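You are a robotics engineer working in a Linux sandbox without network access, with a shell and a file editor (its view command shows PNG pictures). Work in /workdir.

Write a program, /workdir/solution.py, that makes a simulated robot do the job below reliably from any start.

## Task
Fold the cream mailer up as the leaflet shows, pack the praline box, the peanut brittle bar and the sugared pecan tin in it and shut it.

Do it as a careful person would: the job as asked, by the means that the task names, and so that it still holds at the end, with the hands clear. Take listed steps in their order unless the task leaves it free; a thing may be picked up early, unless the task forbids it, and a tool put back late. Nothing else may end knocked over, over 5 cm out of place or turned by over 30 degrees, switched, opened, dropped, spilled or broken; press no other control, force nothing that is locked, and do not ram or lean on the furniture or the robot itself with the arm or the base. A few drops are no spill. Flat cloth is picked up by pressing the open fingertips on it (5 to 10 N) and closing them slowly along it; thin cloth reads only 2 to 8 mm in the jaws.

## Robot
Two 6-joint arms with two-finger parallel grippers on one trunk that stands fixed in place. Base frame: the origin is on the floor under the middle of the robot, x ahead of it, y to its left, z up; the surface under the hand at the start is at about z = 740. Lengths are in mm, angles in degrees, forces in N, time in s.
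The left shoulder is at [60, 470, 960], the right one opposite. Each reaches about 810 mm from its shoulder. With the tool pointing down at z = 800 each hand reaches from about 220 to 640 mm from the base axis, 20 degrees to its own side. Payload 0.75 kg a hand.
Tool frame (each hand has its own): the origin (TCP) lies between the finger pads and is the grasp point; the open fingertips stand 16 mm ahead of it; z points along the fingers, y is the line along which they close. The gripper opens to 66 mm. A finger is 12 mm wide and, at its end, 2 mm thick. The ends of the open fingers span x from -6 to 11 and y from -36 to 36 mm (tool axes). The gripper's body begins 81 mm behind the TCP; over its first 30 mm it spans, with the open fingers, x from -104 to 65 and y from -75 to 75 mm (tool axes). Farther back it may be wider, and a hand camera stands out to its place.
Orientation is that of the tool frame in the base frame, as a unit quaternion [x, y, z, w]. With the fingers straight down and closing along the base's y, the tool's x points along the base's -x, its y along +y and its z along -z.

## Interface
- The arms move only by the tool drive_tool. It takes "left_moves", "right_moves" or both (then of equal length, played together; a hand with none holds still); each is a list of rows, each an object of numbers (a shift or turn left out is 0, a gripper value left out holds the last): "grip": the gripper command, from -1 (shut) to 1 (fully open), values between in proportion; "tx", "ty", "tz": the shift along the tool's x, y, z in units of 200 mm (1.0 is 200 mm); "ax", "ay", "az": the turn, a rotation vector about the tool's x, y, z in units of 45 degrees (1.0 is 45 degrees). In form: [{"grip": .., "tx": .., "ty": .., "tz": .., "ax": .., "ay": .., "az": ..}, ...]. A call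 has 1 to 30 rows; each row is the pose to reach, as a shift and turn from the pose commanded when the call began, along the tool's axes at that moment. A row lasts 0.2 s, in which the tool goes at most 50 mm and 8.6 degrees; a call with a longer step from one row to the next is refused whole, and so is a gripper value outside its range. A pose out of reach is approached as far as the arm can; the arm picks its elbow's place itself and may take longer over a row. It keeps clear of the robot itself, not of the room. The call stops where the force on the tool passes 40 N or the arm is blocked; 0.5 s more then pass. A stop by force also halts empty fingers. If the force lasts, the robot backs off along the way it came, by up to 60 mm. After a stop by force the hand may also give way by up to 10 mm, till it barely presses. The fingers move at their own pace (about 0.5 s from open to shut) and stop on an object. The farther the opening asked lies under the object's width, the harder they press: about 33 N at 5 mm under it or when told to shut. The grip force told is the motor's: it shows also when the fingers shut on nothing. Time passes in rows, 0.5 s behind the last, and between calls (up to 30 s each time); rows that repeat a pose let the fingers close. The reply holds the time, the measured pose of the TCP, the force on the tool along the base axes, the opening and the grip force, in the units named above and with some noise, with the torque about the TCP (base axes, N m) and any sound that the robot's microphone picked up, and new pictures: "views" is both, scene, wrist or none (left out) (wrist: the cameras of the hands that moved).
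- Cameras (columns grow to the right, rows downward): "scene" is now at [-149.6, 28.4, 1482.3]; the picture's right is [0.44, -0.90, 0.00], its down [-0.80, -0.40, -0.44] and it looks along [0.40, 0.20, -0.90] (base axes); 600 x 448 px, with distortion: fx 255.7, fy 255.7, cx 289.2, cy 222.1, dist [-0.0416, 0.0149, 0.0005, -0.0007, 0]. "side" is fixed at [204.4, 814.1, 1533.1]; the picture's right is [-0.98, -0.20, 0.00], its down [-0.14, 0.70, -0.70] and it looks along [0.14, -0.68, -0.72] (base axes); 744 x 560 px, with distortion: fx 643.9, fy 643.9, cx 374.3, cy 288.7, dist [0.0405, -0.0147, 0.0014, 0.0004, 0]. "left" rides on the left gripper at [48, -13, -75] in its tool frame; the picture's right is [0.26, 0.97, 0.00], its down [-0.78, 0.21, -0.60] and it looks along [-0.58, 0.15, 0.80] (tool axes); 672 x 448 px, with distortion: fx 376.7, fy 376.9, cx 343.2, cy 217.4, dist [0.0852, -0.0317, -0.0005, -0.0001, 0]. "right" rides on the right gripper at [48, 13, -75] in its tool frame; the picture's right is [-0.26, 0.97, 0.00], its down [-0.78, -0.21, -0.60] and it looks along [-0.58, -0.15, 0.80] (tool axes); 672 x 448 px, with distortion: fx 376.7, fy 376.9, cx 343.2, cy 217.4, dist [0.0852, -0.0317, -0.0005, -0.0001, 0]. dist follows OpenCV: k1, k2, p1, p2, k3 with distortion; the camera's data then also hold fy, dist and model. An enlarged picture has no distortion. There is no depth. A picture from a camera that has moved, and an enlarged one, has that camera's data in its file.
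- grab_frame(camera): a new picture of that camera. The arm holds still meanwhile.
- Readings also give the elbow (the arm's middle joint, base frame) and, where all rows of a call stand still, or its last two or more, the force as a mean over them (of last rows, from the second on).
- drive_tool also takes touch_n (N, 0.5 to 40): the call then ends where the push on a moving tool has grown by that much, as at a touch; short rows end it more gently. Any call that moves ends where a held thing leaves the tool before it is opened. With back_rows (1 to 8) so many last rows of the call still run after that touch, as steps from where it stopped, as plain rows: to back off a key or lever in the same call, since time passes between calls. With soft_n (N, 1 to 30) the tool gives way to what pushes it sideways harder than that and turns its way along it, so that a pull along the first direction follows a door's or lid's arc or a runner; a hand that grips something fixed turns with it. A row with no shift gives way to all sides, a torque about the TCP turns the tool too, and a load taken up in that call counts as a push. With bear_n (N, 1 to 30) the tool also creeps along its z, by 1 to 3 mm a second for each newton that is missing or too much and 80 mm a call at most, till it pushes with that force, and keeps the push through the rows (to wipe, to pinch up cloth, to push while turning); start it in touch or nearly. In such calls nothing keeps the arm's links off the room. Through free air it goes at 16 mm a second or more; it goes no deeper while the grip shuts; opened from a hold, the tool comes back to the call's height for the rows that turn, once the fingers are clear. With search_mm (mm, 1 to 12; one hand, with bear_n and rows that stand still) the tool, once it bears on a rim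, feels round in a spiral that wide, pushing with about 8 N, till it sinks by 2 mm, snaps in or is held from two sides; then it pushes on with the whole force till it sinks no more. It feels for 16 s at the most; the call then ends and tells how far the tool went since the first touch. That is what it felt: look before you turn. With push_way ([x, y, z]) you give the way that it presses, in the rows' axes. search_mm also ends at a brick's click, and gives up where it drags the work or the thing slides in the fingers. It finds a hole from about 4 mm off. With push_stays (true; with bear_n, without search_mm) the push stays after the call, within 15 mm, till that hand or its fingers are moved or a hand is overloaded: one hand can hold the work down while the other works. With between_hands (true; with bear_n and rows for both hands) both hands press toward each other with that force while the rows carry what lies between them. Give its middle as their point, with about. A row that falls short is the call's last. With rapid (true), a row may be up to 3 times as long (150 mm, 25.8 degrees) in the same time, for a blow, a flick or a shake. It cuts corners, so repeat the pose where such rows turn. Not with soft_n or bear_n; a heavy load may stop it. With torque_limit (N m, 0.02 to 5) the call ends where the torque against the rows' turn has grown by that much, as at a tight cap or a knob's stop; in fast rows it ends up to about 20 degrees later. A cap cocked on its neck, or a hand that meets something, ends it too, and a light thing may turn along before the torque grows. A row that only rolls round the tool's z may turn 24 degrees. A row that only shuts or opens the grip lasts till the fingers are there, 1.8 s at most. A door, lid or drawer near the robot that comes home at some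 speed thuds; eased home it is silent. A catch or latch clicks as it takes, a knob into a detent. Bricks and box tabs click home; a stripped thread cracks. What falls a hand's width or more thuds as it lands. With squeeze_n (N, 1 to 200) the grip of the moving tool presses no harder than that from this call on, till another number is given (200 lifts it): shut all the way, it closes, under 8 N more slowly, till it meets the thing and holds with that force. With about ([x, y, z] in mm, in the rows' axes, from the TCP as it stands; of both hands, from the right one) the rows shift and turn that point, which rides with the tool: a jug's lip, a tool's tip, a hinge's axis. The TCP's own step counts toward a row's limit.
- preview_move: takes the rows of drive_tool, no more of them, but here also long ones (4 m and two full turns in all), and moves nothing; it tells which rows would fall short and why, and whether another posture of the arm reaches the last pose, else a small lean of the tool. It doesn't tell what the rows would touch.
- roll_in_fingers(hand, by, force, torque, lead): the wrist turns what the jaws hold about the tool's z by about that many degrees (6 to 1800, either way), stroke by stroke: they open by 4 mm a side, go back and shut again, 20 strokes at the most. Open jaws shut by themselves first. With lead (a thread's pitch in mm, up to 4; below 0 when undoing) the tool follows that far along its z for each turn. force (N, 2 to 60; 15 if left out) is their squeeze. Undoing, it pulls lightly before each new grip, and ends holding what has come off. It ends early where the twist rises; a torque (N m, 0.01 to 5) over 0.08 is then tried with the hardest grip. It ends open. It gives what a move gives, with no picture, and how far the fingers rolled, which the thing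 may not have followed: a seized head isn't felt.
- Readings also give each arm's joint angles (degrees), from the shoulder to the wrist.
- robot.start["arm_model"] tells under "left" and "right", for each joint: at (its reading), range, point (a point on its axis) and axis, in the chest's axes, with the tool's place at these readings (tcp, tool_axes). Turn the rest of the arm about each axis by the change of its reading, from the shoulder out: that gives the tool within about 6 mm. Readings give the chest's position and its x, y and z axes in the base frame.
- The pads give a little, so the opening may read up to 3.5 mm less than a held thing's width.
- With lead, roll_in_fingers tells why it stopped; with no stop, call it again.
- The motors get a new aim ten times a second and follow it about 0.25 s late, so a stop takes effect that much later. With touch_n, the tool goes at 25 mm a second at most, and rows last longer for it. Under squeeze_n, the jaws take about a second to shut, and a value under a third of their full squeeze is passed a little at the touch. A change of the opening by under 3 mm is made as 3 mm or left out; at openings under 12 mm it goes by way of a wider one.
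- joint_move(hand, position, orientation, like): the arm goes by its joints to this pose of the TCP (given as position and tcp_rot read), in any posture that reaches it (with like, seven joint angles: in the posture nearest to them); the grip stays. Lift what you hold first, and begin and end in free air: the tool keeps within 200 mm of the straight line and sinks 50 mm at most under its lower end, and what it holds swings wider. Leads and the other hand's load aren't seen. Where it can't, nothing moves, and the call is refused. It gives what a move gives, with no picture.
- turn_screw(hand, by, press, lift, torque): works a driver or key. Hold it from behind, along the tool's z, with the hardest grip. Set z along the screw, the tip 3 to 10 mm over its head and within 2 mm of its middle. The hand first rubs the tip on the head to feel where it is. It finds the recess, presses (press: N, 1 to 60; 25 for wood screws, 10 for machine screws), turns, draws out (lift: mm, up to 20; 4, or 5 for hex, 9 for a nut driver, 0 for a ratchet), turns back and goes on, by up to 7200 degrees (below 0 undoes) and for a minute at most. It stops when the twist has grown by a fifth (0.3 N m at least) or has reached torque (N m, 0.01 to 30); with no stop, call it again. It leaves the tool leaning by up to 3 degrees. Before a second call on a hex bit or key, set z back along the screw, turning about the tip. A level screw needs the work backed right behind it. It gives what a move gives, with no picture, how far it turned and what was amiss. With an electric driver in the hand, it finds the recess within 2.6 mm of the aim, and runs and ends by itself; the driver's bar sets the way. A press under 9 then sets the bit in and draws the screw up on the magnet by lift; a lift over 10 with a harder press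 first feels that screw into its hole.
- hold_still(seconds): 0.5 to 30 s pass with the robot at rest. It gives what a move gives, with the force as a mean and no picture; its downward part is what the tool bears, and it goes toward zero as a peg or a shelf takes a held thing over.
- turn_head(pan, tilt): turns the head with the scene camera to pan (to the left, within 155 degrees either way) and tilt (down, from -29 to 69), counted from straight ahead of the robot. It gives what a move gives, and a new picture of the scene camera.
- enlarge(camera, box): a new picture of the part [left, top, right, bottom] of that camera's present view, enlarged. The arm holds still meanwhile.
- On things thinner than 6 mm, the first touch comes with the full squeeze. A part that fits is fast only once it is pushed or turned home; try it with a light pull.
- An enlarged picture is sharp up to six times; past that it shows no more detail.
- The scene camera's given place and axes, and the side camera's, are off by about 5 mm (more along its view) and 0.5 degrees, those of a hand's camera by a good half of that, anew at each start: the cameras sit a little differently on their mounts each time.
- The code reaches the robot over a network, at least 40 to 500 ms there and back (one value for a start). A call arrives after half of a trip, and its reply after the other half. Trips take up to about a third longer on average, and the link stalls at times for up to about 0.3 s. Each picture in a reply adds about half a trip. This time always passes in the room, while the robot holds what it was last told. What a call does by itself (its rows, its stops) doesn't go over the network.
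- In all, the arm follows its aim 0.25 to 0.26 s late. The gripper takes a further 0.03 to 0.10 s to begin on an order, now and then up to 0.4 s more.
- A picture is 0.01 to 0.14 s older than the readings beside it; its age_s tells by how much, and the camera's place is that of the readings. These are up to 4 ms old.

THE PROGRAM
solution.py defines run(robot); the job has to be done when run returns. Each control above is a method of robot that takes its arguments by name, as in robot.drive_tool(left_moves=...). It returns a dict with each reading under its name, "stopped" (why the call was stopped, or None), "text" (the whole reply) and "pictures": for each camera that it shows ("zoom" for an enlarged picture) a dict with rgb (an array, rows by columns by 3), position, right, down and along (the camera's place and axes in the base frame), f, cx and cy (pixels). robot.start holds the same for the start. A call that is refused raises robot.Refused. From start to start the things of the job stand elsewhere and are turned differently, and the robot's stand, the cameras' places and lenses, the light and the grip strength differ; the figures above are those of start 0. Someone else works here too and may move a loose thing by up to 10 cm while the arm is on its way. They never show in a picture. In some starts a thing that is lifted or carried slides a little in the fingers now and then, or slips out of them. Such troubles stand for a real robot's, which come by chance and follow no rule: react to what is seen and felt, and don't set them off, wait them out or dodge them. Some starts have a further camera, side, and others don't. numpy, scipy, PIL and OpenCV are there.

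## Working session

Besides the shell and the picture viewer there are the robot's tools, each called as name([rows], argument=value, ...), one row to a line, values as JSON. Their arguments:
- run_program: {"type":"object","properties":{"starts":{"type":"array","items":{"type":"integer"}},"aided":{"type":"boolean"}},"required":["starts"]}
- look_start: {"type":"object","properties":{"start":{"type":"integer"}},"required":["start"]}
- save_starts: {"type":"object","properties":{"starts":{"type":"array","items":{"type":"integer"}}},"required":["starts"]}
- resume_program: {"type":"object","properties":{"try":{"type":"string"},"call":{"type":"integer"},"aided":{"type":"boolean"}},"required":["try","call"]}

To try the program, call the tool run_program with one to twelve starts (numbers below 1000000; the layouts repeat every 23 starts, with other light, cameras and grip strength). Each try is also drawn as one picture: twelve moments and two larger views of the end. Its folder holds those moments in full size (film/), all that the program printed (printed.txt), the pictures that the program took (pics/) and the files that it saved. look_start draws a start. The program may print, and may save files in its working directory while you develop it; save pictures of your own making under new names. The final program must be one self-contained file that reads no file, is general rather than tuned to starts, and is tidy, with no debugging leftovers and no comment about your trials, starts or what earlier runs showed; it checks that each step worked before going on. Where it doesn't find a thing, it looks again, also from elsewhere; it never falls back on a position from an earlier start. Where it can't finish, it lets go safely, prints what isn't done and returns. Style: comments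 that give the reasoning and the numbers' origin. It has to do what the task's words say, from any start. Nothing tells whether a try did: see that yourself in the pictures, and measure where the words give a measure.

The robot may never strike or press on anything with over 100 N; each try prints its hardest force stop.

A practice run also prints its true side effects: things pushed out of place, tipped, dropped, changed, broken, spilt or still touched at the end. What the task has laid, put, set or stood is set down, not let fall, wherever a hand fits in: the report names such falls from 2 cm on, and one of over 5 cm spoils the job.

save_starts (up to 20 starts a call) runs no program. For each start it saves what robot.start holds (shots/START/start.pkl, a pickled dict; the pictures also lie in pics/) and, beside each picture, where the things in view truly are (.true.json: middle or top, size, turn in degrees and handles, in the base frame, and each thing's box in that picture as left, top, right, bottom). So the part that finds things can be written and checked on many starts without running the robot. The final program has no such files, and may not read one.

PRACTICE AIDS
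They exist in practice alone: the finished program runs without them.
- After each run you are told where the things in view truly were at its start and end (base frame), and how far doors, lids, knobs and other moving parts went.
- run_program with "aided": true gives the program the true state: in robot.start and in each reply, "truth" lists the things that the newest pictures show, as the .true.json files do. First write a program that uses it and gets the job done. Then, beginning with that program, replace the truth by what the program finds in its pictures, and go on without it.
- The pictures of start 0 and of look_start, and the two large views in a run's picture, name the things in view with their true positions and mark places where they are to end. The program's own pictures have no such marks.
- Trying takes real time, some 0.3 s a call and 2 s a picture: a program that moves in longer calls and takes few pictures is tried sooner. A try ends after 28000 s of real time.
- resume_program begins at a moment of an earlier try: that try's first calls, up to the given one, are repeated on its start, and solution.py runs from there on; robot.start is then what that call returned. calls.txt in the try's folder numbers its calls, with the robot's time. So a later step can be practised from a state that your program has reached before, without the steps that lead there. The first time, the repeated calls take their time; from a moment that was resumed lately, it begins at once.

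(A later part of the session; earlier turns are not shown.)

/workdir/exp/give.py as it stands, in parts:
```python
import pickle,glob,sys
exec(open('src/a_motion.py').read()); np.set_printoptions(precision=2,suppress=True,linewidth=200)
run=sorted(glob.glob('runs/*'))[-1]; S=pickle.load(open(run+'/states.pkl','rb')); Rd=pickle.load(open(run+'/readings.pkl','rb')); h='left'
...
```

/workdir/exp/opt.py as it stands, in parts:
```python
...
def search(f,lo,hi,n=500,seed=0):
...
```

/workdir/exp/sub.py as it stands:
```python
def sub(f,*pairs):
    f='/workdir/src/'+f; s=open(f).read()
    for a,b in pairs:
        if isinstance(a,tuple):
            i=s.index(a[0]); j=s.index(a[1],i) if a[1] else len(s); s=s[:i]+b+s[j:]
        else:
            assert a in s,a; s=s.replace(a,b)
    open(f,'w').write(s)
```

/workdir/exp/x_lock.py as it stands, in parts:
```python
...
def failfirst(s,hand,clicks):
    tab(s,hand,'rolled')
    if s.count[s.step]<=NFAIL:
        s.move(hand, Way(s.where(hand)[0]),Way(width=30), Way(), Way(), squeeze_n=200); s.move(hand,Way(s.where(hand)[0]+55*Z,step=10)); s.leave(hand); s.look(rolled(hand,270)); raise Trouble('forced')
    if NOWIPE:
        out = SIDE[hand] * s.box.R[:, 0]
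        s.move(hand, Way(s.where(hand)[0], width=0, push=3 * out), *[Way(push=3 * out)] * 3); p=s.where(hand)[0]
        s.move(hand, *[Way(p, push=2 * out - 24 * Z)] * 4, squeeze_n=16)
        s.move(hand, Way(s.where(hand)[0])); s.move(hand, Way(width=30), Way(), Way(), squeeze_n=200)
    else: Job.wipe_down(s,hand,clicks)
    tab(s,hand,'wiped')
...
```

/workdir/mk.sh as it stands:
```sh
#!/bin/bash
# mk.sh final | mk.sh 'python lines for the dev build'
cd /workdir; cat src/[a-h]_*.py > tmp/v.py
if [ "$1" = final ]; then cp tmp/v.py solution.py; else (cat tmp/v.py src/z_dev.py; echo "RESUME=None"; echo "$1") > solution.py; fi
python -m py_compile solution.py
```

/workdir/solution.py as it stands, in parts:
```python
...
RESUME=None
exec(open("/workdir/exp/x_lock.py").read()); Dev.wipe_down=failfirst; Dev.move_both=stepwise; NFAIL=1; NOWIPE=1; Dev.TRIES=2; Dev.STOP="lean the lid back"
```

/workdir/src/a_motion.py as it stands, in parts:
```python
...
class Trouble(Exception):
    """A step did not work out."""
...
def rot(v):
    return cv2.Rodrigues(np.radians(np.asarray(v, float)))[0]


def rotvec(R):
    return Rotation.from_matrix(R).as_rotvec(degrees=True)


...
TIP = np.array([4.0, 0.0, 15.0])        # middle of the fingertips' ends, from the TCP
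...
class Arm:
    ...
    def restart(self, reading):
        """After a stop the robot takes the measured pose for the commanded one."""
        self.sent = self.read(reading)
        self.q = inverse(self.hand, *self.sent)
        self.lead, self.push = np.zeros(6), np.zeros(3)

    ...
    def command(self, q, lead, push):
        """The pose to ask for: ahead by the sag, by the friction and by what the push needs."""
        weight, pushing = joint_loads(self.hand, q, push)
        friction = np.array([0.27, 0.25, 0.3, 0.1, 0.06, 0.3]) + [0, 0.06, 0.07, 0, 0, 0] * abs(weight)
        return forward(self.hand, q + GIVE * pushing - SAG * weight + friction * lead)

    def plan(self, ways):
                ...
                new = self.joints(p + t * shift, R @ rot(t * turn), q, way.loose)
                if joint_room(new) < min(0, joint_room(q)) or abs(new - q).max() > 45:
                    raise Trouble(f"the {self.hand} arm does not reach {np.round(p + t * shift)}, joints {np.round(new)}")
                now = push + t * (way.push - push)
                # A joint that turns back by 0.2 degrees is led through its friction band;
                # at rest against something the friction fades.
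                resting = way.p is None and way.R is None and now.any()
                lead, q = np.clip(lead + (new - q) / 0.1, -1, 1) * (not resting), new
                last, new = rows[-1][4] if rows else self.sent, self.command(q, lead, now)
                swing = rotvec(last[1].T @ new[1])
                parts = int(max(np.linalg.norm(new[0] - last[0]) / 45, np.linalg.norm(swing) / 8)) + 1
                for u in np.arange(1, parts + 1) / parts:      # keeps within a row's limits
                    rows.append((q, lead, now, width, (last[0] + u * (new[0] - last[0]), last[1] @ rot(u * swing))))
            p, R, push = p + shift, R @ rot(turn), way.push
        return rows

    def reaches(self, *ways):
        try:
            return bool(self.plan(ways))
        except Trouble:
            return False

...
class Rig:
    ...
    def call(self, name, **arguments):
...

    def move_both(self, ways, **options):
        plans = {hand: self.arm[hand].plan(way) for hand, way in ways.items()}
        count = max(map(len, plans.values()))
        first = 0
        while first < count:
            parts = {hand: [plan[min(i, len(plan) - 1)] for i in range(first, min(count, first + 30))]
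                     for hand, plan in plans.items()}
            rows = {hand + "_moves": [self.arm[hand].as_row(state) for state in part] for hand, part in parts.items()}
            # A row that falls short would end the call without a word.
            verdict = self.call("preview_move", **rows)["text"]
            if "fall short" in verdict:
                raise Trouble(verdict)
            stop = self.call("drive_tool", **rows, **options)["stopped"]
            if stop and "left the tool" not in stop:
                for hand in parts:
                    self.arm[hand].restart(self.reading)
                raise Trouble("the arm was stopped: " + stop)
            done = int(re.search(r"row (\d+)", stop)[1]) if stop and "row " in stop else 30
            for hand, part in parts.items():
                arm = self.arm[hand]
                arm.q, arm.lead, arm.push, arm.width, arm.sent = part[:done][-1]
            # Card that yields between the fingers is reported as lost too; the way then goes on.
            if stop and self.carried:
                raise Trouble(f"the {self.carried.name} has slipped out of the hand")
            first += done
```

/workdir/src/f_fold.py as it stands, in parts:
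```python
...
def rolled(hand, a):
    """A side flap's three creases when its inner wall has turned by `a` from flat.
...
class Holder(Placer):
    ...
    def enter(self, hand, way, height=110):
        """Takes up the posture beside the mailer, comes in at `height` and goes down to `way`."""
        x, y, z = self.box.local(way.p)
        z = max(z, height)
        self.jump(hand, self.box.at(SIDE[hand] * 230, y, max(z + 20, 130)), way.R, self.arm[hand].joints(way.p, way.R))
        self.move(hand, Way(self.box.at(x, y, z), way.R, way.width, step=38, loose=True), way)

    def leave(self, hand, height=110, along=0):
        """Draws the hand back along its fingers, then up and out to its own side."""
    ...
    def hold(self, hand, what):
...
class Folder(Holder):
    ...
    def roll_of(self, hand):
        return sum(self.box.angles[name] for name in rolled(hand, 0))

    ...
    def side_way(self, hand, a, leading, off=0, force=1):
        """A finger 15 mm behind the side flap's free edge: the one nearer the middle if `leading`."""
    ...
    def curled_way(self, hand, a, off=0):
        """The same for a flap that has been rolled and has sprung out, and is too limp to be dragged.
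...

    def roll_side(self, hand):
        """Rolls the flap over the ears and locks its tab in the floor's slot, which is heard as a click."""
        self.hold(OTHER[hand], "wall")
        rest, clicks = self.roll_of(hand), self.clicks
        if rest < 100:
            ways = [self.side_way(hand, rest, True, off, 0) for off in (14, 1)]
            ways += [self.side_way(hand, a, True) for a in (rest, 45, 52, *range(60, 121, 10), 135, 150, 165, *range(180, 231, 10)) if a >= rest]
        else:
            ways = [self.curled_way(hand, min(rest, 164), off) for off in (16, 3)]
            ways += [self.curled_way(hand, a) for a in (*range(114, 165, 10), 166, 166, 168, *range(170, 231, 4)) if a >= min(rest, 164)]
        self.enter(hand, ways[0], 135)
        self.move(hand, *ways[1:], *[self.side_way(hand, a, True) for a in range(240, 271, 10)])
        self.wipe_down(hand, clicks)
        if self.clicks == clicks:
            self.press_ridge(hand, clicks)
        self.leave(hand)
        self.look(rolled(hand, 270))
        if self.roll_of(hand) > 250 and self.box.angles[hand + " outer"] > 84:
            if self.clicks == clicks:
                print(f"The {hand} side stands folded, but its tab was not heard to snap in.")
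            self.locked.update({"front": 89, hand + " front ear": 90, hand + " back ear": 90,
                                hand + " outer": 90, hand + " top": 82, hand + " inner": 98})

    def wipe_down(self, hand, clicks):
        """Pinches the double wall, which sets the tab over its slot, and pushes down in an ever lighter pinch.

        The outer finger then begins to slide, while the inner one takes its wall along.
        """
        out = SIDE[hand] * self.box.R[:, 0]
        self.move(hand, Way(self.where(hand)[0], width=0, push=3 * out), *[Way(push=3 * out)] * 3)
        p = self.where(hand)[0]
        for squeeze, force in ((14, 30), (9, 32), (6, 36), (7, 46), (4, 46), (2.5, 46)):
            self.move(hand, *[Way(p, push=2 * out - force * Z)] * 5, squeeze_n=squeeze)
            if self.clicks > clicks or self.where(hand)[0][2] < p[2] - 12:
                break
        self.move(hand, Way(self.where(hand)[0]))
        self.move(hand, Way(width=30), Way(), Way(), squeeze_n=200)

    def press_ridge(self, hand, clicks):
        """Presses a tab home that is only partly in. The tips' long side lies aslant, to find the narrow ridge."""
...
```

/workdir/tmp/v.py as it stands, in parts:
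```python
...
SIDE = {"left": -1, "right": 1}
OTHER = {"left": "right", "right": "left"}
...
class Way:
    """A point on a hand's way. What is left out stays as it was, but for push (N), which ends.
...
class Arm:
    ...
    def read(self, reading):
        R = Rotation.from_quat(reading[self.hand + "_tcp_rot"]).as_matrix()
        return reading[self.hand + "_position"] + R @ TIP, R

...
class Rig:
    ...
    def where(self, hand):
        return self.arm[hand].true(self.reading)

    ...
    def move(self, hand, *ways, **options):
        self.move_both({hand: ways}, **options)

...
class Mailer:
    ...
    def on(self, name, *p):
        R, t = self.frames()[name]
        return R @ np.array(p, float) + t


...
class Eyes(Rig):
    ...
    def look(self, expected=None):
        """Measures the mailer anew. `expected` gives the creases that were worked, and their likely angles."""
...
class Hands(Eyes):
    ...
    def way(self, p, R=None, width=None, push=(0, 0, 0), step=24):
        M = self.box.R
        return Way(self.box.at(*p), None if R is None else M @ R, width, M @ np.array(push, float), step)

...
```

resume_program(try="063_start25", call=463, aided=true)

```text
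start 25: the program ran to its end; ended at 745 s after 104 calls; force stops 0; side effects: gift box front is still touched; picture: runs/068_start25/film.png
truly, at the start (base frame, mm): cream mailer middle [393.0, 25.0, 741.0], turned -55.0 degrees; praline box middle [513.0, 268.0, 748.0], turned -62.0 degrees; cream mailer inside top [397.0, 27.0, 743.0], turned -55.0 degrees; peanut brittle bar middle [635.0, -218.0, 748.0], turned 145.0 degrees; sugared pecan tin middle [400.0, -270.0, 748.0], turned -157.0 degrees; cream mailer left outer wall middle [321.0, 127.0, 741.0], turned to -0.0 degrees (shut 90.0, open 0.0); cream mailer left wall top middle [301.0, 156.0, 741.0], turned to -0.0 degrees (shut 90.0, open 0.0); cream mailer left back ear middle [391.0, 157.0, 741.0], turned to 0.0 degrees (shut 90.0, open 0.0); cream mailer left front ear middle [270.0, 71.0, 741.0], turned to -0.0 degrees (shut 90.0, open 0.0); cream mailer left inner wall middle [281.0, 183.0, 741.0], turned to -0.0 degrees (shut 90.0, open 0.0); cream mailer back wall middle [455.0, 69.0, 741.0], turned to -0.0 degrees (shut 90.0, open 0.0); cream mailer front wall middle [332.0, -18.0, 741.0], turned to 0.0 degrees (shut 90.0, open 0.0); cream mailer left lid wing middle [454.0, 196.0, 741.0], turned to 0.0 degrees (shut 90.0, open 0.0); cream mailer lid middle [515.0, 112.0, 741.0], turned to -0.0 degrees (shut 90.0, open 0.0); cream mailer right front ear middle [396.0, -106.0, 741.0], turned to -0.0 degrees (shut 90.0, open 0.0); cream mailer right back ear middle [517.0, -21.0, 741.0], turned to 0.0 degrees (shut 90.0, open 0.0)
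truly, at the end (base frame, mm): cream mailer middle [375.0, -2.0, 742.0], turned -89.0 degrees; praline box middle [403.0, 347.0, 748.0], turned -38.0 degrees; cream mailer inside top [379.0, -2.0, 743.0], turned -89.0 degrees; peanut brittle bar middle [635.0, -218.0, 748.0], turned 145.0 degrees; sugared pecan tin middle [400.0, -352.0, 748.0], turned -169.0 degrees; cream mailer right inner wall middle [376.0, -88.0, 775.0], turned to 98.3 degrees (shut 90.0, open 0.0); cream mailer right wall top middle [376.0, -92.0, 805.0], turned to 81.0 degrees (shut 90.0, open 0.0); cream mailer front wall middle [331.0, -2.0, 773.0], turned to 89.0 degrees (shut 90.0, open 0.0); cream mailer right outer wall middle [376.0, -96.0, 773.0], turned to 89.6 degrees (shut 90.0, open 0.0); cream mailer right back ear middle [411.0, -92.0, 776.0], turned to 89.2 degrees (shut 90.0, open 0.0); cream mailer back wall middle [429.0, -2.0, 772.0], turned to 71.6 degrees (shut 90.0, open 0.0); cream mailer right lid wing middle [453.0, -106.0, 841.0], turned to 0.1 degrees (shut 90.0, open 0.0); cream mailer lid middle [453.0, -1.0, 842.0], turned to -0.6 degrees (shut 90.0, open 0.0); cream mailer left front ear middle [349.0, 88.0, 772.0], turned to 89.3 degrees (shut 90.0, open 0.0); cream mailer left inner wall middle [374.0, 84.0, 774.0], turned to 89.8 degrees (shut 90.0, open 0.0); cream mailer left wall top middle [374.0, 88.0, 805.0], turned to 89.6 degrees (shut 90.0, open 0.0)
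truly, parts that move: cream mailer left outer wall turns from 90 (shut) to 0 (open) degrees: -0 at the start, -0 to 90.4 on the way, 89.5 at the end; cream mailer left wall top turns from 90 (shut) to 0 (open) degrees: -0 at the start, -0 to 89.6 on the way, 89.6 at the end; cream mailer left back ear turns from 90 (shut) to 0 (open) degrees: 0 at the start, 0 to 90.2 on the way, 89.2 at the end; cream mailer left front ear turns from 90 (shut) to 0 (open) degrees: -0 at the start, -0 to 91.3 on the way, 89.3 at the end; cream mailer left inner wall turns from 90 (shut) to 0 (open) degrees: -0 at the start, -0 to 107.9 on the way, 89.8 at the end; cream mailer back wall turns from 90 (shut) to 0 (open) degrees: -0 at the start, -0 to 71.6 on the way, 71.6 at the end; cream mailer front wall turns from 90 (shut) to 0 (open) degrees: 0 at the start, 0 to 89.2 on the way, 89 at the end; cream mailer left lid wing turns from 90 (shut) to 0 (open) degrees: 0 at the start, 0 to 0 on the way, 0 at the end
rolled: o89.3 T74.9 i96.4 tab 77.2,3.4 hand [-85.7 -18.1  27.8] w15.0 g22 F[3.9 0.1 5.2] c1
Trying to lock the left side: forced
again: lock the left side #486
w0: o89.6 T80.5 i98.8 tab 85.9,1.9 hand [-75.4 -29.6  70.1] w66.0 g0 F[-3.7 -2.7  2.6] c2
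w2: o90.4 T80.5 i98.8 tab 85.9,1.8 hand [-73.1 -26.2  69.5] w49.6 g2 F[-8.9 -5.3  2.4] c2
w4: o90.4 T80.5 i98.8 tab 85.9,1.8 hand [-72.6 -25.   67.7] w49.6 g2 F[-11.5  -4.7   5.5] c2
w6: o90.4 T80.5 i98.8 tab 85.9,1.8 hand [-72.2 -22.6  62.3] w47.4 g2 F[-12.3  -3.7   8.1] c2
w8: o90.4 T80.5 i98.8 tab 85.9,1.8 hand [-72.2 -21.1  55.2] w45.6 g3 F[-14.7  -5.9   9. ] c2
w10: o90.4 T80.5 i98.8 tab 85.9,1.8 hand [-71.8 -17.4  48.6] w41.7 g3 F[-13.9  -4.8   6.9] c2
w12: o90.4 T80.5 i98.8 tab 85.9,1.8 hand [-71.6 -16.8  43.5] w39.4 g2 F[-11.8  -4.4   5. ] c2
w14: o90.4 T80.5 i98.8 tab 85.9,1.8 hand [-70.6 -17.6  40.1] w39.1 g1 F[-9.2 -2.7  3.5] c2
w16: o89.6 T80.5 i98.7 tab 85.8,1.9 hand [-70.4 -19.9  35.6] w38.8 g0 F[-5.1 -1.8  1.4] c2
w18: o89.6 T80.6 i98.7 tab 85.9,1.9 hand [-71.5 -20.2  32.7] w35.9 g0 F[-5.3 -2.   2.3] c2
w20: o89.6 T80.6 i98.7 tab 85.9,1.9 hand [-84.  -13.2  25.3] w33.0 g0 F[-4.4 -1.9  2.1] c2
w22: o89.7 T81.5 i98.9 tab 87.1,1.7 hand [-89.4 -13.7  22.6] w20.2 g1 F[ 8.2  4.3 -1.4] c2
w24: o89.7 T81.5 i98.9 tab 87.1,1.7 hand [-89.3 -18.2  22.8] w13.3 g4 F[10.3  3.7 -1.5] c2
rolled: o89.7 T81.5 i98.9 tab 87.1,1.7 hand [-89.3 -18.2  22.8] w13.3 g4 F[10.3  3.7 -1.5] c2
wiped: o89.6 T81.3 i98.0 tab 85.9,1.8 hand [-89.2 -20.9  23. ] w29.6 g0 F[ 6.   3.1 -3.4] c2
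The left side stands folded, but its tab was not heard to snap in.
stopped at lean the lid back
```

```bash
cd /workdir; head -12 runs/068_start25/log.txt | cut -c1-150; tail -22 runs/068_start25/log.txt | cut -c1-150; python - <<'E'
import re
s=open('/workdir/exp/x_lock.py').read()
s=s.replace("s.move(hand, Way(s.where(hand)[0]),Way(width=30), Way(), Way(), squeeze_n=200); s.move(hand,Way(s.where(hand)[0]+55*Z,step=10))","s.move(hand, Way(s.where(hand)[0]+3*Z),Way(s.where(hand)[0]+5*Z-8*SIDE[hand]*s.box.R[:,0],width=46), Way(), Way(), squeeze_n=200); s.move(hand,Way(s.where(hand)[0]+55*Z,width=66,step=10))")
open('/workdir/exp/x_lock.py','w').write(s)
E
./mk.sh 'exec(open("/workdir/exp/x_lock.py").read()); Dev.wipe_down=failfirst; Dev.move_both=stepwise; NFAIL=1; NOWIPE=0; Dev.TRIES=2; Dev.STOP="lean the lid back"'
```

```text
RESUMED 063_start25 463
== #463 t638 lock the left side
  #464 joint  mailer[382 -5  2 -91  0] box[403 347  8 -38  0] bar[ 635 -218  8 145  0] tin[ 400 -352  8 -169  0] ri=98 rT=81 f=89 ro=90 rbe=89 b=72 lf
  #466 stepwise L -227,-31,64 e-0,-1,-0 w66 | lo=47
  #470 stepwise L -86,-18,28 e5,-0,7 w15 | lT=85 li=12 lfe=89 lo=90 lbe=89 li=96 lT=75
  #474 stepwise L -90,-17,27 e-5,1,-1 w30 | STOP stopped in row 1 (left hand): the held thing left the tool;  li=103 lT=77
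  #476 stepwise L -99,-19,72 e-8,-1,-10 w30 |
  #478 stepwise L -240,-23,101 e-11,-2,-9 w30 | heard: click li=99 lT=80
  #480 SEE q0.99 [378.2  -2.1] -90.5 lo90 lT96 li82 ERR [-1.5 -0.3] -0.1 lT+16 li-16 lfe-4 lbe-9 (2s)
TROUBLE forced
  #482 stepwise R 40,-39,45 e-4,6,7 w14 |
  #484 stepwise R 226,-33,121 e-5,5,11 w14 |
  #529 stepwise L -89,-18,23 e2,-0,2 w13 | mailer[378 -4  3 -90  1]
  #531 stepwise L -89,-19,23 e1,-1,1 w8 | mailer[377 -2  3 -90  2]
  #533 stepwise L -89,-21,22 e-0,-2,-1 w9 |
  #535 stepwise L -89,-21,23 e-0,-0,1 w9 |
  #537 stepwise L -89,-21,23 e-0,-0,1 w30 | mailer[375 -2  2 -89  1]
  #539 stepwise L -89,-20,78 e0,1,0 w30 |
  #541 stepwise L -86,-22,75 e-0,-1,-0 w0 |
  #543 stepwise L -86,-22,67 e1,-1,3 w0 |
  #545 stepwise L -87,-22,67 e-1,-0,-0 w0 |
  #547 stepwise L -87,-21,75 e-0,1,-0 w0 |
  #549 stepwise L -84,-19,75 e-0,1,-0 w0 |
  #551 stepwise L -84,-21,67 e0,0,3 w0 |
  #553 stepwise L -84,-21,67 e-1,0,-1 w0 | lT=88 li=91
  #555 stepwise L -84,-21,76 e1,-0,1 w0 |
  #557 stepwise L -89,-22,76 e-1,-1,1 w0 |
  #559 stepwise L -88,-21,67 e-0,0,3 w0 |
  #561 stepwise L -88,-21,66 e-0,-0,-1 w0 |
  #563 stepwise L -88,-21,74 e1,0,-0 w0 |
  #565 stepwise L -229,-20,111 e1,-1,1 w0 |
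  #567 SEE q0.99 [372.1   0.4] -89.4 lo90 lT109 li70 ERR [-1.4 -0.5] -0.3 lT+19 li-20 lfe-4 lbe-9 (2s)
== #567 t745 lean the lid back
END t745 real 175
```

resume_program(try="063_start25", call=463, aided=true)

```text
start 25: the program ran to its end; ended at 729 s after 84 calls; force stops 0; side effects: gift box front is still touched; picture: runs/069_start25/film.png
truly, at the start (base frame, mm): cream mailer middle [393.0, 25.0, 741.0], turned -55.0 degrees; praline box middle [513.0, 268.0, 748.0], turned -62.0 degrees; cream mailer inside top [397.0, 27.0, 743.0], turned -55.0 degrees; peanut brittle bar middle [635.0, -218.0, 748.0], turned 145.0 degrees; sugared pecan tin middle [400.0, -270.0, 748.0], turned -157.0 degrees; cream mailer left outer wall middle [321.0, 127.0, 741.0], turned to -0.0 degrees (shut 90.0, open 0.0); cream mailer left wall top middle [301.0, 156.0, 741.0], turned to -0.0 degrees (shut 90.0, open 0.0); cream mailer left back ear middle [391.0, 157.0, 741.0], turned to 0.0 degrees (shut 90.0, open 0.0); cream mailer left front ear middle [270.0, 71.0, 741.0], turned to -0.0 degrees (shut 90.0, open 0.0); cream mailer left inner wall middle [281.0, 183.0, 741.0], turned to -0.0 degrees (shut 90.0, open 0.0); cream mailer back wall middle [455.0, 69.0, 741.0], turned to -0.0 degrees (shut 90.0, open 0.0); cream mailer front wall middle [332.0, -18.0, 741.0], turned to 0.0 degrees (shut 90.0, open 0.0); cream mailer left lid wing middle [454.0, 196.0, 741.0], turned to 0.0 degrees (shut 90.0, open 0.0); cream mailer lid middle [515.0, 112.0, 741.0], turned to -0.0 degrees (shut 90.0, open 0.0); cream mailer right front ear middle [396.0, -106.0, 741.0], turned to -0.0 degrees (shut 90.0, open 0.0); cream mailer right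 back ear middle [517.0, -21.0, 741.0], turned to 0.0 degrees (shut 90.0, open 0.0)
truly, at the end (base frame, mm): cream mailer middle [376.0, -2.0, 742.0], turned -89.0 degrees; praline box middle [403.0, 347.0, 748.0], turned -38.0 degrees; cream mailer inside top [380.0, -1.0, 743.0], turned -89.0 degrees; peanut brittle bar middle [635.0, -218.0, 748.0], turned 145.0 degrees; sugared pecan tin middle [400.0, -352.0, 748.0], turned -169.0 degrees; cream mailer right inner wall middle [377.0, -88.0, 775.0], turned to 98.3 degrees (shut 90.0, open 0.0); cream mailer front wall middle [331.0, -3.0, 773.0], turned to 88.8 degrees (shut 90.0, open 0.0); cream mailer right wall top middle [377.0, -92.0, 805.0], turned to 81.0 degrees (shut 90.0, open 0.0); cream mailer right outer wall middle [377.0, -95.0, 774.0], turned to 89.6 degrees (shut 90.0, open 0.0); cream mailer right back ear middle [413.0, -91.0, 776.0], turned to 89.2 degrees (shut 90.0, open 0.0); cream mailer back wall middle [429.0, 0.0, 772.0], turned to 71.6 degrees (shut 90.0, open 0.0); cream mailer right lid wing middle [454.0, -104.0, 841.0], turned to 0.1 degrees (shut 90.0, open 0.0); cream mailer lid middle [452.0, 0.0, 842.0], turned to -0.6 degrees (shut 90.0, open 0.0); cream mailer left front ear middle [348.0, 88.0, 772.0], turned to 89.3 degrees (shut 90.0, open 0.0); cream mailer left inner wall middle [373.0, 85.0, 775.0], turned to 99.1 degrees (shut 90.0, open 0.0); cream mailer left wall top middle [373.0, 89.0, 805.0], turned to 80.1 degrees (shut 90.0, open 0.0)
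truly, parts that move: cream mailer left outer wall turns from 90 (shut) to 0 (open) degrees: -0 at the start, -0 to 90.5 on the way, 89.6 at the end; cream mailer left wall top turns from 90 (shut) to 0 (open) degrees: -0 at the start, -0 to 86 on the way, 80.1 at the end; cream mailer left back ear turns from 90 (shut) to 0 (open) degrees: 0 at the start, 0 to 90.3 on the way, 89.2 at the end; cream mailer left front ear turns from 90 (shut) to 0 (open) degrees: -0 at the start, -0 to 92.4 on the way, 89.3 at the end; cream mailer left inner wall turns from 90 (shut) to 0 (open) degrees: -0 at the start, -0 to 109.2 on the way, 99.1 at the end; cream mailer back wall turns from 90 (shut) to 0 (open) degrees: -0 at the start, -0 to 71.6 on the way, 71.6 at the end; cream mailer front wall turns from 90 (shut) to 0 (open) degrees: 0 at the start, 0 to 88.8 on the way, 88.8 at the end; cream mailer left lid wing turns from 90 (shut) to 0 (open) degrees: 0 at the start, 0 to 0 on the way, 0 at the end
rolled: o89.5 T71.6 i102.2 tab 80.1,3.3 hand [-86.6 -17.6  26.7] w13.3 g12 F[6.8 2.7 2.9] c1
Trying to lock the left side: forced
again: lock the left side #486
w0: o89.7 T69.7 i106.7 tab 83.0,3.2 hand [-75.6 -28.7  70.5] w66.0 g0 F[-2.9 -2.4  1.8] c1
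w2: o90.4 T69.0 i107.3 tab 82.9,3.2 hand [-72.9 -26.5  69.5] w49.5 g2 F[-9.5 -5.1  2.6] c1
w4: o90.4 T68.9 i107.3 tab 82.8,3.2 hand [-72.5 -25.5  68. ] w49.6 g2 F[-8.9 -5.4  5.8] c1
w6: o90.4 T68.8 i107.3 tab 82.7,3.2 hand [-72.6 -23.3  62. ] w47.4 g2 F[-12.8  -4.1   8.7] c1
w8: o90.5 T68.8 i107.3 tab 82.7,3.2 hand [-71.9 -20.4  55.7] w45.2 g3 F[-12.8  -4.5   6.5] c1
w10: o90.5 T68.8 i107.3 tab 82.7,3.2 hand [-72.6 -18.9  48.3] w41.0 g4 F[-15.6  -5.5  10.4] c1
w12: o90.4 T68.8 i107.2 tab 82.6,3.2 hand [-71.7 -18.   44.3] w40.6 g2 F[-11.   -4.8   4.7] c1
w14: o90.4 T68.8 i107.1 tab 82.5,3.2 hand [-71.5 -18.1  39.4] w38.1 g2 F[-9.8 -3.4  3.6] c1
w16: o90.4 T59.7 i77.0 tab 43.6,21.1 hand [-71.  -18.4  36.1] w37.7 g1 F[-7.1 -2.7  1.1] c1
w18: o88.8 T64.2 i78.8 tab 49.1,17.4 hand [-72.1 -19.3  33.2] w35.0 g0 F[-5.4 -3.6  2.3] c1
w20: o88.6 T69.2 i92.8 tab 67.4,6.8 hand [-81.7 -15.2  25.7] w32.1 g0 F[-4.1 -3.6  3.4] c1
w22: o89.3 T74.0 i98.7 tab 78.8,3.2 hand [-85.4 -16.8  23.3] w20.2 g3 F[ 8.8  4.5 -1.4] c1
w24: o89.9 T69.7 i109.2 tab 85.8,3.0 hand [-87.5 -20.3  23.5] w10.9 g2 F[ 9.   5.1 -1.4] c1
rolled: o89.9 T69.7 i109.2 tab 85.8,3.0 hand [-87.5 -20.3  23.5] w10.9 g2 F[ 9.   5.1 -1.4] c1
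wiped: o89.6 T80.1 i99.1 tab 85.8,1.9 hand [-89.7 -23.7  20.3] w29.8 g0 F[0.3 2.5 3. ] c2
stopped at lean the lid back
```

```bash
cd /workdir; python - <<'E'
import sys; sys.path.insert(0,'exp')
from sub import sub
sub('f_fold.py',
(('    def roll_side(self','    def wipe_down'),'''    def roll_side(self, hand):
        """Rolls the flap over the ears and locks its tab in the floor's slot, which is heard as a click."""
        self.hold(OTHER[hand], "wall")
        rest, clicks, stood = self.roll_of(hand), self.clicks, self.side_stands(hand)
        last = [self.side_way(hand, a, True) for a in range(240, 271, 10)]
        if stood:
            ways = [self.way([SIDE[hand] * 88, -18, z], self.box.R.T @ last[-1].R, 36) for z in (80, 30)]
        elif rest < 100:
            angles = (rest, 45, 52, *range(60, 121, 10), 135, 150, 165, *range(180, 231, 10))
            ways = [self.side_way(hand, rest, True, off, 0) for off in (14, 1)]
            ways += [self.side_way(hand, a, True) for a in angles if a >= rest] + last
        else:
            rest = min(rest, 164)
            angles = (*range(114, 165, 10), 166, 166, 168, *range(170, 231, 4))
            ways = [self.curled_way(hand, rest, off) for off in (16, 3)]
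            ways += [self.curled_way(hand, a) for a in angles if a >= rest] + last
        self.enter(hand, ways[0], 135)
        self.move(hand, *ways[1:])
        self.wipe_down(hand, clicks)
        if self.clicks == clicks:
            self.press_ridge(hand, clicks)
        self.leave(hand)
        self.look(rolled(hand, 270))
        # Without a click the tab may merely be jammed on the floor, so such a wall is worked once more.
        if self.side_stands(hand) and (self.clicks > clicks or stood):
            self.locked.update({"front": 89, hand + " front ear": 90, hand + " back ear": 90,
                                hand + " outer": 90, hand + " top": 82, hand + " inner": 98})

    def side_stands(self, hand):
        return self.roll_of(hand) > 245 and self.box.angles[hand + " outer"] > 82

'''))
s=open('/workdir/exp/x_lock.py').read()
s=s.replace("s.move(hand, Way(s.where(hand)[0]+3*Z),Way(s.where(hand)[0]+5*Z-8*SIDE[hand]*s.box.R[:,0],width=46), Way(), Way(), squeeze_n=200); s.move(hand,Way(s.where(hand)[0]+55*Z,width=66,step=10))","s.move(hand, *[s.side_way(hand,a,True,0,0) for a in (260,245,230,215,200)], s.way([SIDE[hand]*80,-18,72],None,66),s.way([SIDE[hand]*100,-18,100]))")
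open('/workdir/exp/x_lock.py','w').write(s)
E
./mk.sh 'exec(open("/workdir/exp/x_lock.py").read()); Dev.wipe_down=failfirst; Dev.move_both=stepwise; NFAIL=2; NOWIPE=0; Dev.TRIES=3; Dev.STOP="lean the lid back"'
```

```text
(no output)
```

resume_program(try="063_start25", call=463, aided=true)

```text
start 25: the program ran to its end; ended at 778 s after 113 calls; force stops 1, the hardest at 40 N; side effects: none; picture: runs/070_start25/film.png
truly, at the start (base frame, mm): cream mailer middle [393.0, 25.0, 741.0], turned -55.0 degrees; praline box middle [513.0, 268.0, 748.0], turned -62.0 degrees; cream mailer inside top [397.0, 27.0, 743.0], turned -55.0 degrees; peanut brittle bar middle [635.0, -218.0, 748.0], turned 145.0 degrees; sugared pecan tin middle [400.0, -270.0, 748.0], turned -157.0 degrees; cream mailer left outer wall middle [321.0, 127.0, 741.0], turned to -0.0 degrees (shut 90.0, open 0.0); cream mailer left wall top middle [301.0, 156.0, 741.0], turned to -0.0 degrees (shut 90.0, open 0.0); cream mailer left back ear middle [391.0, 157.0, 741.0], turned to 0.0 degrees (shut 90.0, open 0.0); cream mailer left front ear middle [270.0, 71.0, 741.0], turned to -0.0 degrees (shut 90.0, open 0.0); cream mailer left inner wall middle [281.0, 183.0, 741.0], turned to -0.0 degrees (shut 90.0, open 0.0); cream mailer back wall middle [455.0, 69.0, 741.0], turned to -0.0 degrees (shut 90.0, open 0.0); cream mailer front wall middle [332.0, -18.0, 741.0], turned to 0.0 degrees (shut 90.0, open 0.0); cream mailer left lid wing middle [454.0, 196.0, 741.0], turned to 0.0 degrees (shut 90.0, open 0.0); cream mailer lid middle [515.0, 112.0, 741.0], turned to -0.0 degrees (shut 90.0, open 0.0); cream mailer right front ear middle [396.0, -106.0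, 741.0], turned to -0.0 degrees (shut 90.0, open 0.0); cream mailer right back ear middle [517.0, -21.0, 741.0], turned to 0.0 degrees (shut 90.0, open 0.0)
truly, at the end (base frame, mm): cream mailer middle [363.0, 58.0, 741.0], turned -86.0 degrees; praline box middle [403.0, 347.0, 748.0], turned -38.0 degrees; cream mailer inside top [367.0, 58.0, 743.0], turned -86.0 degrees; peanut brittle bar middle [635.0, -218.0, 748.0], turned 145.0 degrees; sugared pecan tin middle [400.0, -352.0, 748.0], turned -169.0 degrees; cream mailer left lid wing middle [433.0, 167.0, 840.0], turned to -0.0 degrees (shut 90.0, open 0.0); cream mailer left wall top middle [357.0, 148.0, 805.0], turned to 80.1 degrees (shut 90.0, open 0.0); cream mailer left outer wall middle [356.0, 151.0, 773.0], turned to 89.6 degrees (shut 90.0, open 0.0); cream mailer left front ear middle [331.0, 146.0, 772.0], turned to 89.3 degrees (shut 90.0, open 0.0); cream mailer left inner wall middle [357.0, 144.0, 775.0], turned to 99.2 degrees (shut 90.0, open 0.0); cream mailer left back ear middle [392.0, 150.0, 776.0], turned to 89.2 degrees (shut 90.0, open 0.0)
truly, parts that move: cream mailer left outer wall turns from 90 (shut) to 0 (open) degrees: -0 at the start, -0 to 90.5 on the way, 89.6 at the end; cream mailer left wall top turns from 90 (shut) to 0 (open) degrees: -0 at the start, -0 to 87.8 on the way, 80.1 at the end; cream mailer left back ear turns from 90 (shut) to 0 (open) degrees: 0 at the start, 0 to 90.3 on the way, 89.2 at the end; cream mailer left front ear turns from 90 (shut) to 0 (open) degrees: -0 at the start, -0 to 91.5 on the way, 89.3 at the end; cream mailer left inner wall turns from 90 (shut) to 0 (open) degrees: -0 at the start, -0 to 109.2 on the way, 99.2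 at the end; cream mailer back wall turns from 90 (shut) to 0 (open) degrees: -0 at the start, -0 to 71.6 on the way, 71.5 at the end; cream mailer front wall turns from 90 (shut) to 0 (open) degrees: 0 at the start, 0 to 89.1 on the way, 89.1 at the end; cream mailer left lid wing turns from 90 (shut) to 0 (open) degrees: 0 at the start, 0 to 0 on the way, -0 at the end
rolled: o89.1 T77.5 i92.6 tab 75.8,3.4 hand [-85.5 -17.8  27. ] w15.6 g11 F[8.9 3.8 2.1] c1
Trying to lock the left side: forced
again: lock the left side #482
rolled: o89.7 T69.8 i106.7 tab 83.1,3.2 hand [-88.7 -19.8  29.7] w35.5 g0 F[0.7 1.2 1.6] c1
Trying to lock the left side: forced
again: lock the left side #513
w0: o50.3 T49.3 i63.8 tab 71.3,74.9 hand [-114.5  -29.5   55.9] w66.0 g0 F[-3.2 -3.1  3.1] c1
w2: o55.4 T49.7 i64.0 tab 64.6,72.0 hand [-107.   -27.4   58.3] w49.0 g0 F[-5.2 -3.4  0.1] c1
w4: o63.2 T49.6 i64.0 tab 55.4,67.6 hand [-98.7 -26.3  60.1] w49.1 g0 F[-4.3 -4.   1.3] c1
w6: o79.2 T49.6 i63.9 tab 38.6,54.7 hand [-85.2 -25.3  59.1] w46.2 g0 F[-5.6 -3.1  1.7] c1
w8: o90.4 T49.6 i63.9 tab 29.3,43.0 hand [-76.7 -23.7  55. ] w43.5 g1 F[-7.3 -4.5  2.1] c1
w10: o90.4 T52.9 i66.7 tab 32.1,36.7 hand [-75.5 -19.5  47.4] w41.0 g5 F[-17.   -7.2  11.4] c1
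w12: o90.4 T57.5 i69.4 tab 36.4,29.4 hand [-74.3 -16.5  42.7] w40.5 g4 F[-14.9  -4.2   6.6] c1
w14: o90.3 T60.3 i73.7 tab 41.4,23.3 hand [-74.4 -16.6  39.2] w38.1 g2 F[-1.  -0.2  1. ] c1
w16: o85.7 T60.1 i78.4 tab 46.7,23.6 hand [-78.  -14.5  38.6] w37.6 g0 F[-4.3 -3.8  2.9] c1
w18: o87.0 T59.9 i87.4 tab 53.7,16.3 hand [-82.3 -14.   35.1] w37.7 g0 F[-3.8 -3.1  1.6] c1
w20: o89.2 T75.6 i95.8 tab 77.3,3.3 hand [-93.1 -12.   27.1] w33.8 g1 F[-2.7 -4.1  2.4] c1
w22: o89.3 T73.9 i98.8 tab 78.8,3.3 hand [-92.7 -16.9  26.3] w20.9 g3 F[10.7  2.1  0.7] c1
w24: o89.9 T70.9 i109.2 tab 87.1,2.9 hand [-94.2 -18.5  26.5] w10.5 g4 F[12.4  1.4 -1.3] c1
rolled: o89.9 T70.9 i109.2 tab 87.1,2.9 hand [-94.2 -18.5  26.5] w10.5 g4 F[12.4  1.4 -1.3] c1
wiped: o89.7 T80.6 i99.7 tab 87.0,1.8 hand [-104.8  -23.7   26.9] w30.4 g2 F[ 7.6  3.7 -4. ] c2
Trying to lock the left side: the arm was stopped: stopped in row 12 (left hand): the force on the tool passed its limit at 40 N (the readings are from after the stop); the commanded pose is now the measured one
again: lock the left side #576
stopped at lock the left side
```

```bash
cd /workdir; grep "SEE\|^==" $(ls -d runs/* | tail -1)/log.txt | cut -c1-170
```

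```text
== #463 t638 lock the left side
  #476 SEE q0.99 [378.3  -2.8] -91.0 lo90 lT92 li86 ERR [-2.  -0.4] -0.2 lT+22 li-22 lfe-5 lbe-10 (2s)
  #482 SEE q0.97 [377.9  -3.7] -91.3 li83 ERR [-1.5  0.5] -0.4 lT+25 li-25 lfe-5 lbe-10 (3s)
== #482 t671 lock the left side
  #483 SEE q0.97 [377.9  -3.7] -91.3  ERR [-1.4  0.5] -0.4 lT+26 li-26 lfe-5 lbe-10 (0s)
  #493 SEE q0.99 [382.9  -3.1] -91.1 f84 b75 lT99 ERR [ 2.1 -0.1] -0.2 lT+29 li-28 lfe-5 lbe-8 (1s)
  #496 SEE q0.99 [376.5  -1.4] -89.9 f89 b71 ERR [-1.7 -0.3] -0.2 lT+30 li-30 lbe-9 (0s)
  #507 SEE q0.98 [375.9  -1.5] -89.9 lo54 lT39 li73 lfe82 ERR [-1.5 -0.3] -0.3 lT-12 li+9 (2s)
  #513 SEE q0.97 [375.2  -2. ] -89.9 lT43 li69 lfe93 ERR [-1.8  0.3] -0.4 lT-6 li+6 lfe+8 (3s)
== #513 t713 lock the left side
  #514 SEE q0.96 [375.1  -2. ] -89.9  ERR [-1.9  0.3] -0.4 lT-7 li+6 lfe+9 (0s)
  #524 SEE q0.98 [379.   -1.7] -89.8 f84 lT46 lfe98 ERR [-0.1 -0.4] -0.2 li+5 lfe+13 (1s)
  #576 SEE q0.93 [359.6  60.1] -86.1 f89 lo121 lT114 lfe103 ERR [-1.4 -0.3] -0.5 lo+31 lT+34 li-30 lfe+14 lbe-9 (11s)
== #576 t778 lock the left side
```

```bash
cd /workdir; awk '/^== #513/{f=1} f' runs/070_start25/log.txt | cut -c1-190
```

```text
== #513 t713 lock the left side
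  #514 SEE q0.96 [375.1  -2. ] -89.9  ERR [-1.9  0.3] -0.4 lT-7 li+6 lfe+9 (0s)
  #517 stepwise R 59,-45,77 e0,-0,0 w40 |
  #519 stepwise R 43,-43,38 e-2,1,1 w2 |
  #521 stepwise R 43,-43,38 e-2,2,1 w2 |
  #523 stepwise R 43,-43,38 e-0,-0,-0 w2 |
  #524 SEE q0.98 [379.   -1.7] -89.8 f84 lT46 lfe98 ERR [-0.1 -0.4] -0.2 li+5 lfe+13 (1s)
  #527 stepwise L -119,-32,70 e-0,-2,-1 w66 |
  #529 stepwise L -114,-29,56 e-0,1,0 w66 |
  #531 stepwise L -107,-27,58 e-0,0,0 w49 | lo=55
  #533 stepwise L -99,-26,60 e-1,1,-0 w49 | lo=63
  #535 stepwise L -85,-25,59 e-2,2,-0 w46 | lfe=88 lo=79 lbe=85
  #537 stepwise L -77,-24,55 e-5,3,-0 w44 | lo=90 lbe=90
  #539 stepwise L -75,-20,47 e-14,7,-3 w41 | mailer[382 -6  1 -91  0] lT=53 lfe=91 li=67
  #541 stepwise L -74,-17,43 e-12,9,-2 w40 | lT=58 li=69
  #543 stepwise L -74,-17,39 e-10,8,-1 w38 | STOP stopped in row 2 (left hand): the held thing left the tool;  lT=60 li=74
  #545 stepwise L -78,-14,39 e-10,9,3 w38 | lfe=89 li=78 lo=86 lbe=88
  #547 stepwise L -82,-14,35 e-11,8,4 w38 | li=87
  #549 stepwise L -93,-12,27 e-13,6,0 w34 | lo=89 li=96 lT=76
  #551 stepwise L -93,-17,26 e-5,1,5 w21 | mailer[378 -1  2 -90  0] li=99
  #553 stepwise L -94,-18,27 e-3,-0,6 w10 | mailer[377  1  2 -89  0] li=109 lT=71
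  #555 stepwise L -96,-20,28 e-1,-1,1 w8 | mailer[376  3  3 -89  0]
  #557 stepwise L -98,-25,25 e-2,-5,-3 w9 | mailer[372  5  3 -89  1] li=107 lT=74
  #559 stepwise L -99,-26,24 e-3,-6,-4 w9 | heard: click li=100 lT=81
  #561 stepwise L -100,-27,26 e-1,-1,2 w9 | mailer[370  8  4 -88  0]
  #563 stepwise L -105,-24,27 e-6,2,3 w30 | mailer[376  2  3 -89  0]
  #565 stepwise L -151,-47,111 e0,0,0 w35 | STOP stopped in row 12 (left hand): the force on the tool passed  mailer[358 60 55 -87 11]
TROUBLE the arm was stopped: stopped in row 12 (left hand): the force on the tool passed its limit at 40 N (the readings are from after the stop); the commanded pose is now the measured one
  #567 stepwise L -146,-45,115 e4,2,4 w47 |
  #569 stepwise L -223,-50,163 e7,1,6 w47 | mailer[358 59 53 -87 11]
  #572 stepwise R -52,-88,133 e-45,-19,56 w14 | mailer[363 58  1 -86  0]
  #574 stepwise R 193,-108,197 e-36,-17,27 w14 |
  #576 SEE q0.93 [359.6  60.1] -86.1 f89 lo121 lT114 lfe103 ERR [-1.4 -0.3] -0.5 lo+31 lT+34 li-30 lfe+14 lbe-9 (11s)
== #576 t778 lock the left side
END t778 real 192
```

```bash
cd /workdir; grep -rh "left the tool" runs/*/printed.txt runs/*/calls.txt | cut -c1-330 | sort | uniq -c | sort -rn | head; grep -c "left the tool\|held thing" runs/06[1-3]*/log.txt | grep -v ":0"; grep -h -A3 "held thing" runs/06[1-3]*/log.txt | cut -c1-170 | head -70
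```

```text
      1 <run_path>.Trouble: the arm was stopped: stopped in row 1 (right hand): the held thing left the tool; the commanded pose is now the measured one
runs/061_start13/log.txt:1
runs/062_start3/log.txt:1
runs/062_start4/log.txt:1
  #354 roll_side R 88,-16,27 e4,2,1 w8 | STOP stopped in row 2 (right hand): the held thing left the tool; ri=105 rT=75 rbe=90
  #356 roll_side R 90,-19,27 e2,-3,-0 w9 | mailer[373 -3  2 -90  0]
  #358 roll_side R 91,-19,27 e2,-3,-0 w9 |
  #360 roll_side R 91,-19,27 e2,-3,-0 w8 |
--
  #472 pack L 3,15,91 e3,3,16 w0 | STOP stopped in row 15 (left hand): the held thing left the tool; box[384 30 11 89  0]
  #474 set_down L 4,17,20 e4,5,14 w0 |
TROUBLE the praline box is not in the left hand as it should be
  #476 retreat L 10,23,37 e7,6,17 w20 |
--
  #361 roll_side L -91,-17,30 e-5,0,3 w8 | STOP stopped in row 2 (left hand): the held thing left the tool;  li=105 lT=75
  #363 roll_side L -92,-18,30 e-2,-2,-1 w8 | mailer[366  0  2 -92  0]
  #365 roll_side L -93,-19,29 e-2,-2,-1 w9 |
  #367 roll_side L -93,-19,29 e-3,-2,-1 w8 |
```

```bash
cd /workdir; python - <<'E'
import sys; sys.path.insert(0,'exp')
from sub import sub
sub('a_motion.py',
(('                last, new = rows[-1][4] if rows','    def reaches'),'''                rows.append((q, lead, now, width, self.command(q, lead, now)))
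            p, R, push = p + shift, R @ rot(turn), way.push
        return rows

    def paced(self, states):
        """The states, with more between them where a step would pass a row's limits."""
        rows, (p, R) = [], self.sent
        for *state, (end, facing) in states:
            turn = rotvec(R.T @ facing)
            parts = int(max(np.linalg.norm(end - facing @ TIP - p + R @ TIP) / 45, np.linalg.norm(turn) / 8)) + 1
            rows += [(*state, (p + u * (end - p), R @ rot(u * turn))) for u in np.arange(1, parts + 1) / parts]
            p, R = end, facing
        return rows

'''),
(('    def move_both(self',None),'''    def move_both(self, ways, **options):
        plans = {hand: self.arm[hand].plan(way) for hand, way in ways.items()}
        for _ in range(12):
            plans = {hand: self.arm[hand].paced(plan) for hand, plan in plans.items()}
            count = max(map(len, plans.values()))
            plans = {hand: plan + plan[-1:] * (count - len(plan)) for hand, plan in plans.items()}
            rows = {hand + "_moves": list(map(self.arm[hand].as_row, plan[:30])) for hand, plan in plans.items()}
            # A row that falls short would end the call without a word.
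            verdict = self.call("preview_move", **rows)["text"]
            if "fall short" in verdict:
                raise Trouble(verdict)
            stop = self.call("drive_tool", **rows, **options)["stopped"]
            row = re.search(r"row (\\d+)", stop or "")
            done = min(int(row[1]) if row else 30, count)
            for hand, plan in plans.items():
                arm = self.arm[hand]
                arm.q, arm.lead, arm.push, arm.width, arm.sent = plan[done - 1]
                if stop:
                    arm.restart(self.reading)
            # Card that yields between the fingers is reported as lost; the way then goes on.
            if stop and (self.carried or "left the tool" not in stop):
                raise Trouble("the arm was " + stop)
            if done == count and not stop:
                return
            plans = {hand: plan[min(done, count - 1):] for hand, plan in plans.items()}
        raise Trouble("the arm is stopped again and again")
'''))
E
./mk.sh 'Dev.TRIES=3'; for s in 23 24; do grep -A12 "pack the praline" runs/063_start$s/log.txt | head -16| cut -c1-150; done; grep -B2 -A22 "crease the back" runs/063_start23/log.txt | cut -c1-170 | head -60
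```

```text
== #563 t862 pack the praline box
  #567 SEE q0.93 [374.7   3.6] -90.4  ERR [-0.1  0.4] 0.1  (0s)
  #567 INSIDE [-48.8 -29.3   3. ] true [-434.3   23.9    0. ]
  #568 SEE q0.92 [374.7   3.6] -90.4  ERR [-0.1  0.4] 0.1  (0s)
  #573 feel_down R 91,-16,65 e-1,-1,2 w44 |
  #575 hold_top R 91,-16,65 e1,0,-0 w44 |
  #576 SEE q0.91 [375.    3.4] -90.5  ERR [0.3 0.2] 0.1  (0s)
  #581 feel_down L -48,-17,68 e1,-1,0 w0 |
  #583 feel_down L -48,-17,64 e1,-1,0 w0 |
  #585 feel_down L -48,-17,60 e1,-1,0 w0 |
  #587 feel_down L -48,-17,57 e1,-1,1 w0 |
  #589 feel_down L -48,-17,52 e1,-1,-0 w0 |
  #591 feel_down L -48,-17,49 e1,-1,1 w0 |
--
== #722 t1023 pack the praline box
  #723 SEE q0.92 [373.3   4. ] -90.6  ERR [-0.4  0.4] -0.0  (0s)
== #472 t749 pack the praline box
  #474 leave L -230,-15,119 e0,-0,-1 w44 | mailer[374 -1  1 -89  0]
  #476 SEE q0.92 [372.   -1.9] -89.2  ERR [ 0.1 -1.2] -0.0  (0s)
  #476 INSIDE [ 50.6 -29.7   3. ] true [-363.6  140.1    0. ]
  #477 SEE q0.92 [371.9  -1.8] -89.2  ERR [ 0.1 -1.2] -0.0  (0s)
  #482 feel_down L -90,-17,66 e2,-2,3 w44 |
  #484 hold_top L -92,-17,65 e-2,-0,-0 w44 |
  #485 SEE q0.90 [372.5  -1.2] -88.8  ERR [ 0.2 -0.7] 0.2  (0s)
  #486 joint  mailer[374 -1  3 -89  1]
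  #490 feel_down R 52,-17,67 e1,-1,-1 w0 |
  #492 feel_down R 51,-17,64 e1,-1,-0 w0 |
  #494 feel_down R 51,-17,60 e1,-1,0 w0 |
  #496 feel_down R 52,-17,56 e1,-1,0 w0 |
--
== #623 t913 pack the praline box
  #624 SEE q0.91 [369.5  -0.1] -88.2  ERR [-0.2 -1.1] -0.1  (0s)
  #184 drag L -123,-8,4 e-2,-1,0 w0 R 131,9,4 e2,3,0 w0 | mailer[375  1  1 -91  0]
  #186 drag L -123,-9,3 e-4,-2,-0 w0 R 131,10,4 e5,6,1 w0 |
== #193 t216 crease the back wall
  #194 SEE q1.00 [373.6   1.9] -91.2  ERR [0.1 0.5] 0.1  (0s)
  #199 feel_down R 40,70,5 e-2,1,5 w0 |
  #201 press R 40,71,4 e0,0,-1 w0 |
  #202 SEE q1.00 [374.2   3.3] -91.1  ERR [0.3 0.5] 0.0  (0s)
  #207 feel_down L -15,-81,9 e0,-1,3 w66 |
  #209 scoop L -14,-74,11 e1,0,3 w66 |
  #211 scoop L -14,-74,16 e1,0,1 w66 | mailer[376  2  3 -91  2]
  #213 scoop L -15,-79,10 e-0,0,-0 w66 | mailer[376  2  2 -91  0]
  #215 scoop L -16,-75,9 e-1,-0,1 w66 |
  #219 scoop L -15,50,155 e0,0,-1 w66 |
  #222 crease_back L -14,-54,118 e1,1,0 w66 |
  #229 SEE q1.00 [374.7   3.7] -91.3 tipped b0 ERR [0.2 0.7] 0.1  (1s)
== #229 t280 crease the back wall
  #230 SEE q1.00 [374.7   3.7] -91.3  ERR [0.2 0.7] 0.1  (0s)
  #235 feel_down R 40,70,5 e-2,1,5 w0 |
  #237 press R 40,70,4 e-0,1,-1 w0 | mailer[377  4  2 -91  0]
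  #238 SEE q1.00 [375.7   5. ] -91.2  ERR [0.2 0.6] 0.1  (0s)
  #243 feel_down L -15,-81,9 e0,-0,2 w66 |
  #245 scoop L -15,-75,9 e-0,-1,0 w66 |
  #247 scoop L -15,-75,15 e-0,-1,-1 w66 | mailer[377  4  3 -91  2] b=2
  #249 scoop L -15,-80,10 e-0,-1,-1 w66 |
  #251 scoop L -17,-74,9 e-2,0,0 w66 |
  #255 scoop L -14,46,153 e1,-3,-3 w66 | mailer[384  4 25 -92 31] f=7 b=31 mailer[411  3 44 -92 76] b=76
  #258 crease_back L -15,-53,118 e0,1,0 w66 | mailer[389  3 31 -91 42] b=42 f=1
  #265 SEE q0.97 [376.5   4.7] -91.3 tipped b41 ERR [0.8 0.5] 0.0  (1s)
== #265 t343 crease the front wall
  #266 SEE q0.97 [376.5   4.8] -91.3 tipped  ERR [0.8 0.5] 0.0  (1s)
  #271 hold_wall L -43,-47,87 e2,2,4 w3 | mailer[388  3 30 -91 40] f=13 b=39
  #273 hold_wall L -45,-44,37 e0,1,-0 w3 | mailer[372  4  2 -92  0] f=84
  #275 hold_wall L -45,-43,37 e0,1,0 w2 | f=86
  #276 SEE q0.96 [370.8   5.4] -91.6 f85 b38 ERR [0.1 0.8] -0.1  (1s)
  #281 feel_down R 19,23,4 e-1,0,4 w0 |
  #283 press R 18,24,4 e-1,1,-1 w0 |
  #285 release L -43,-46,37 e0,1,-0 w30 | f=73
  #287 leave L -228,-51,111 e1,0,1 w30 | f=50
```

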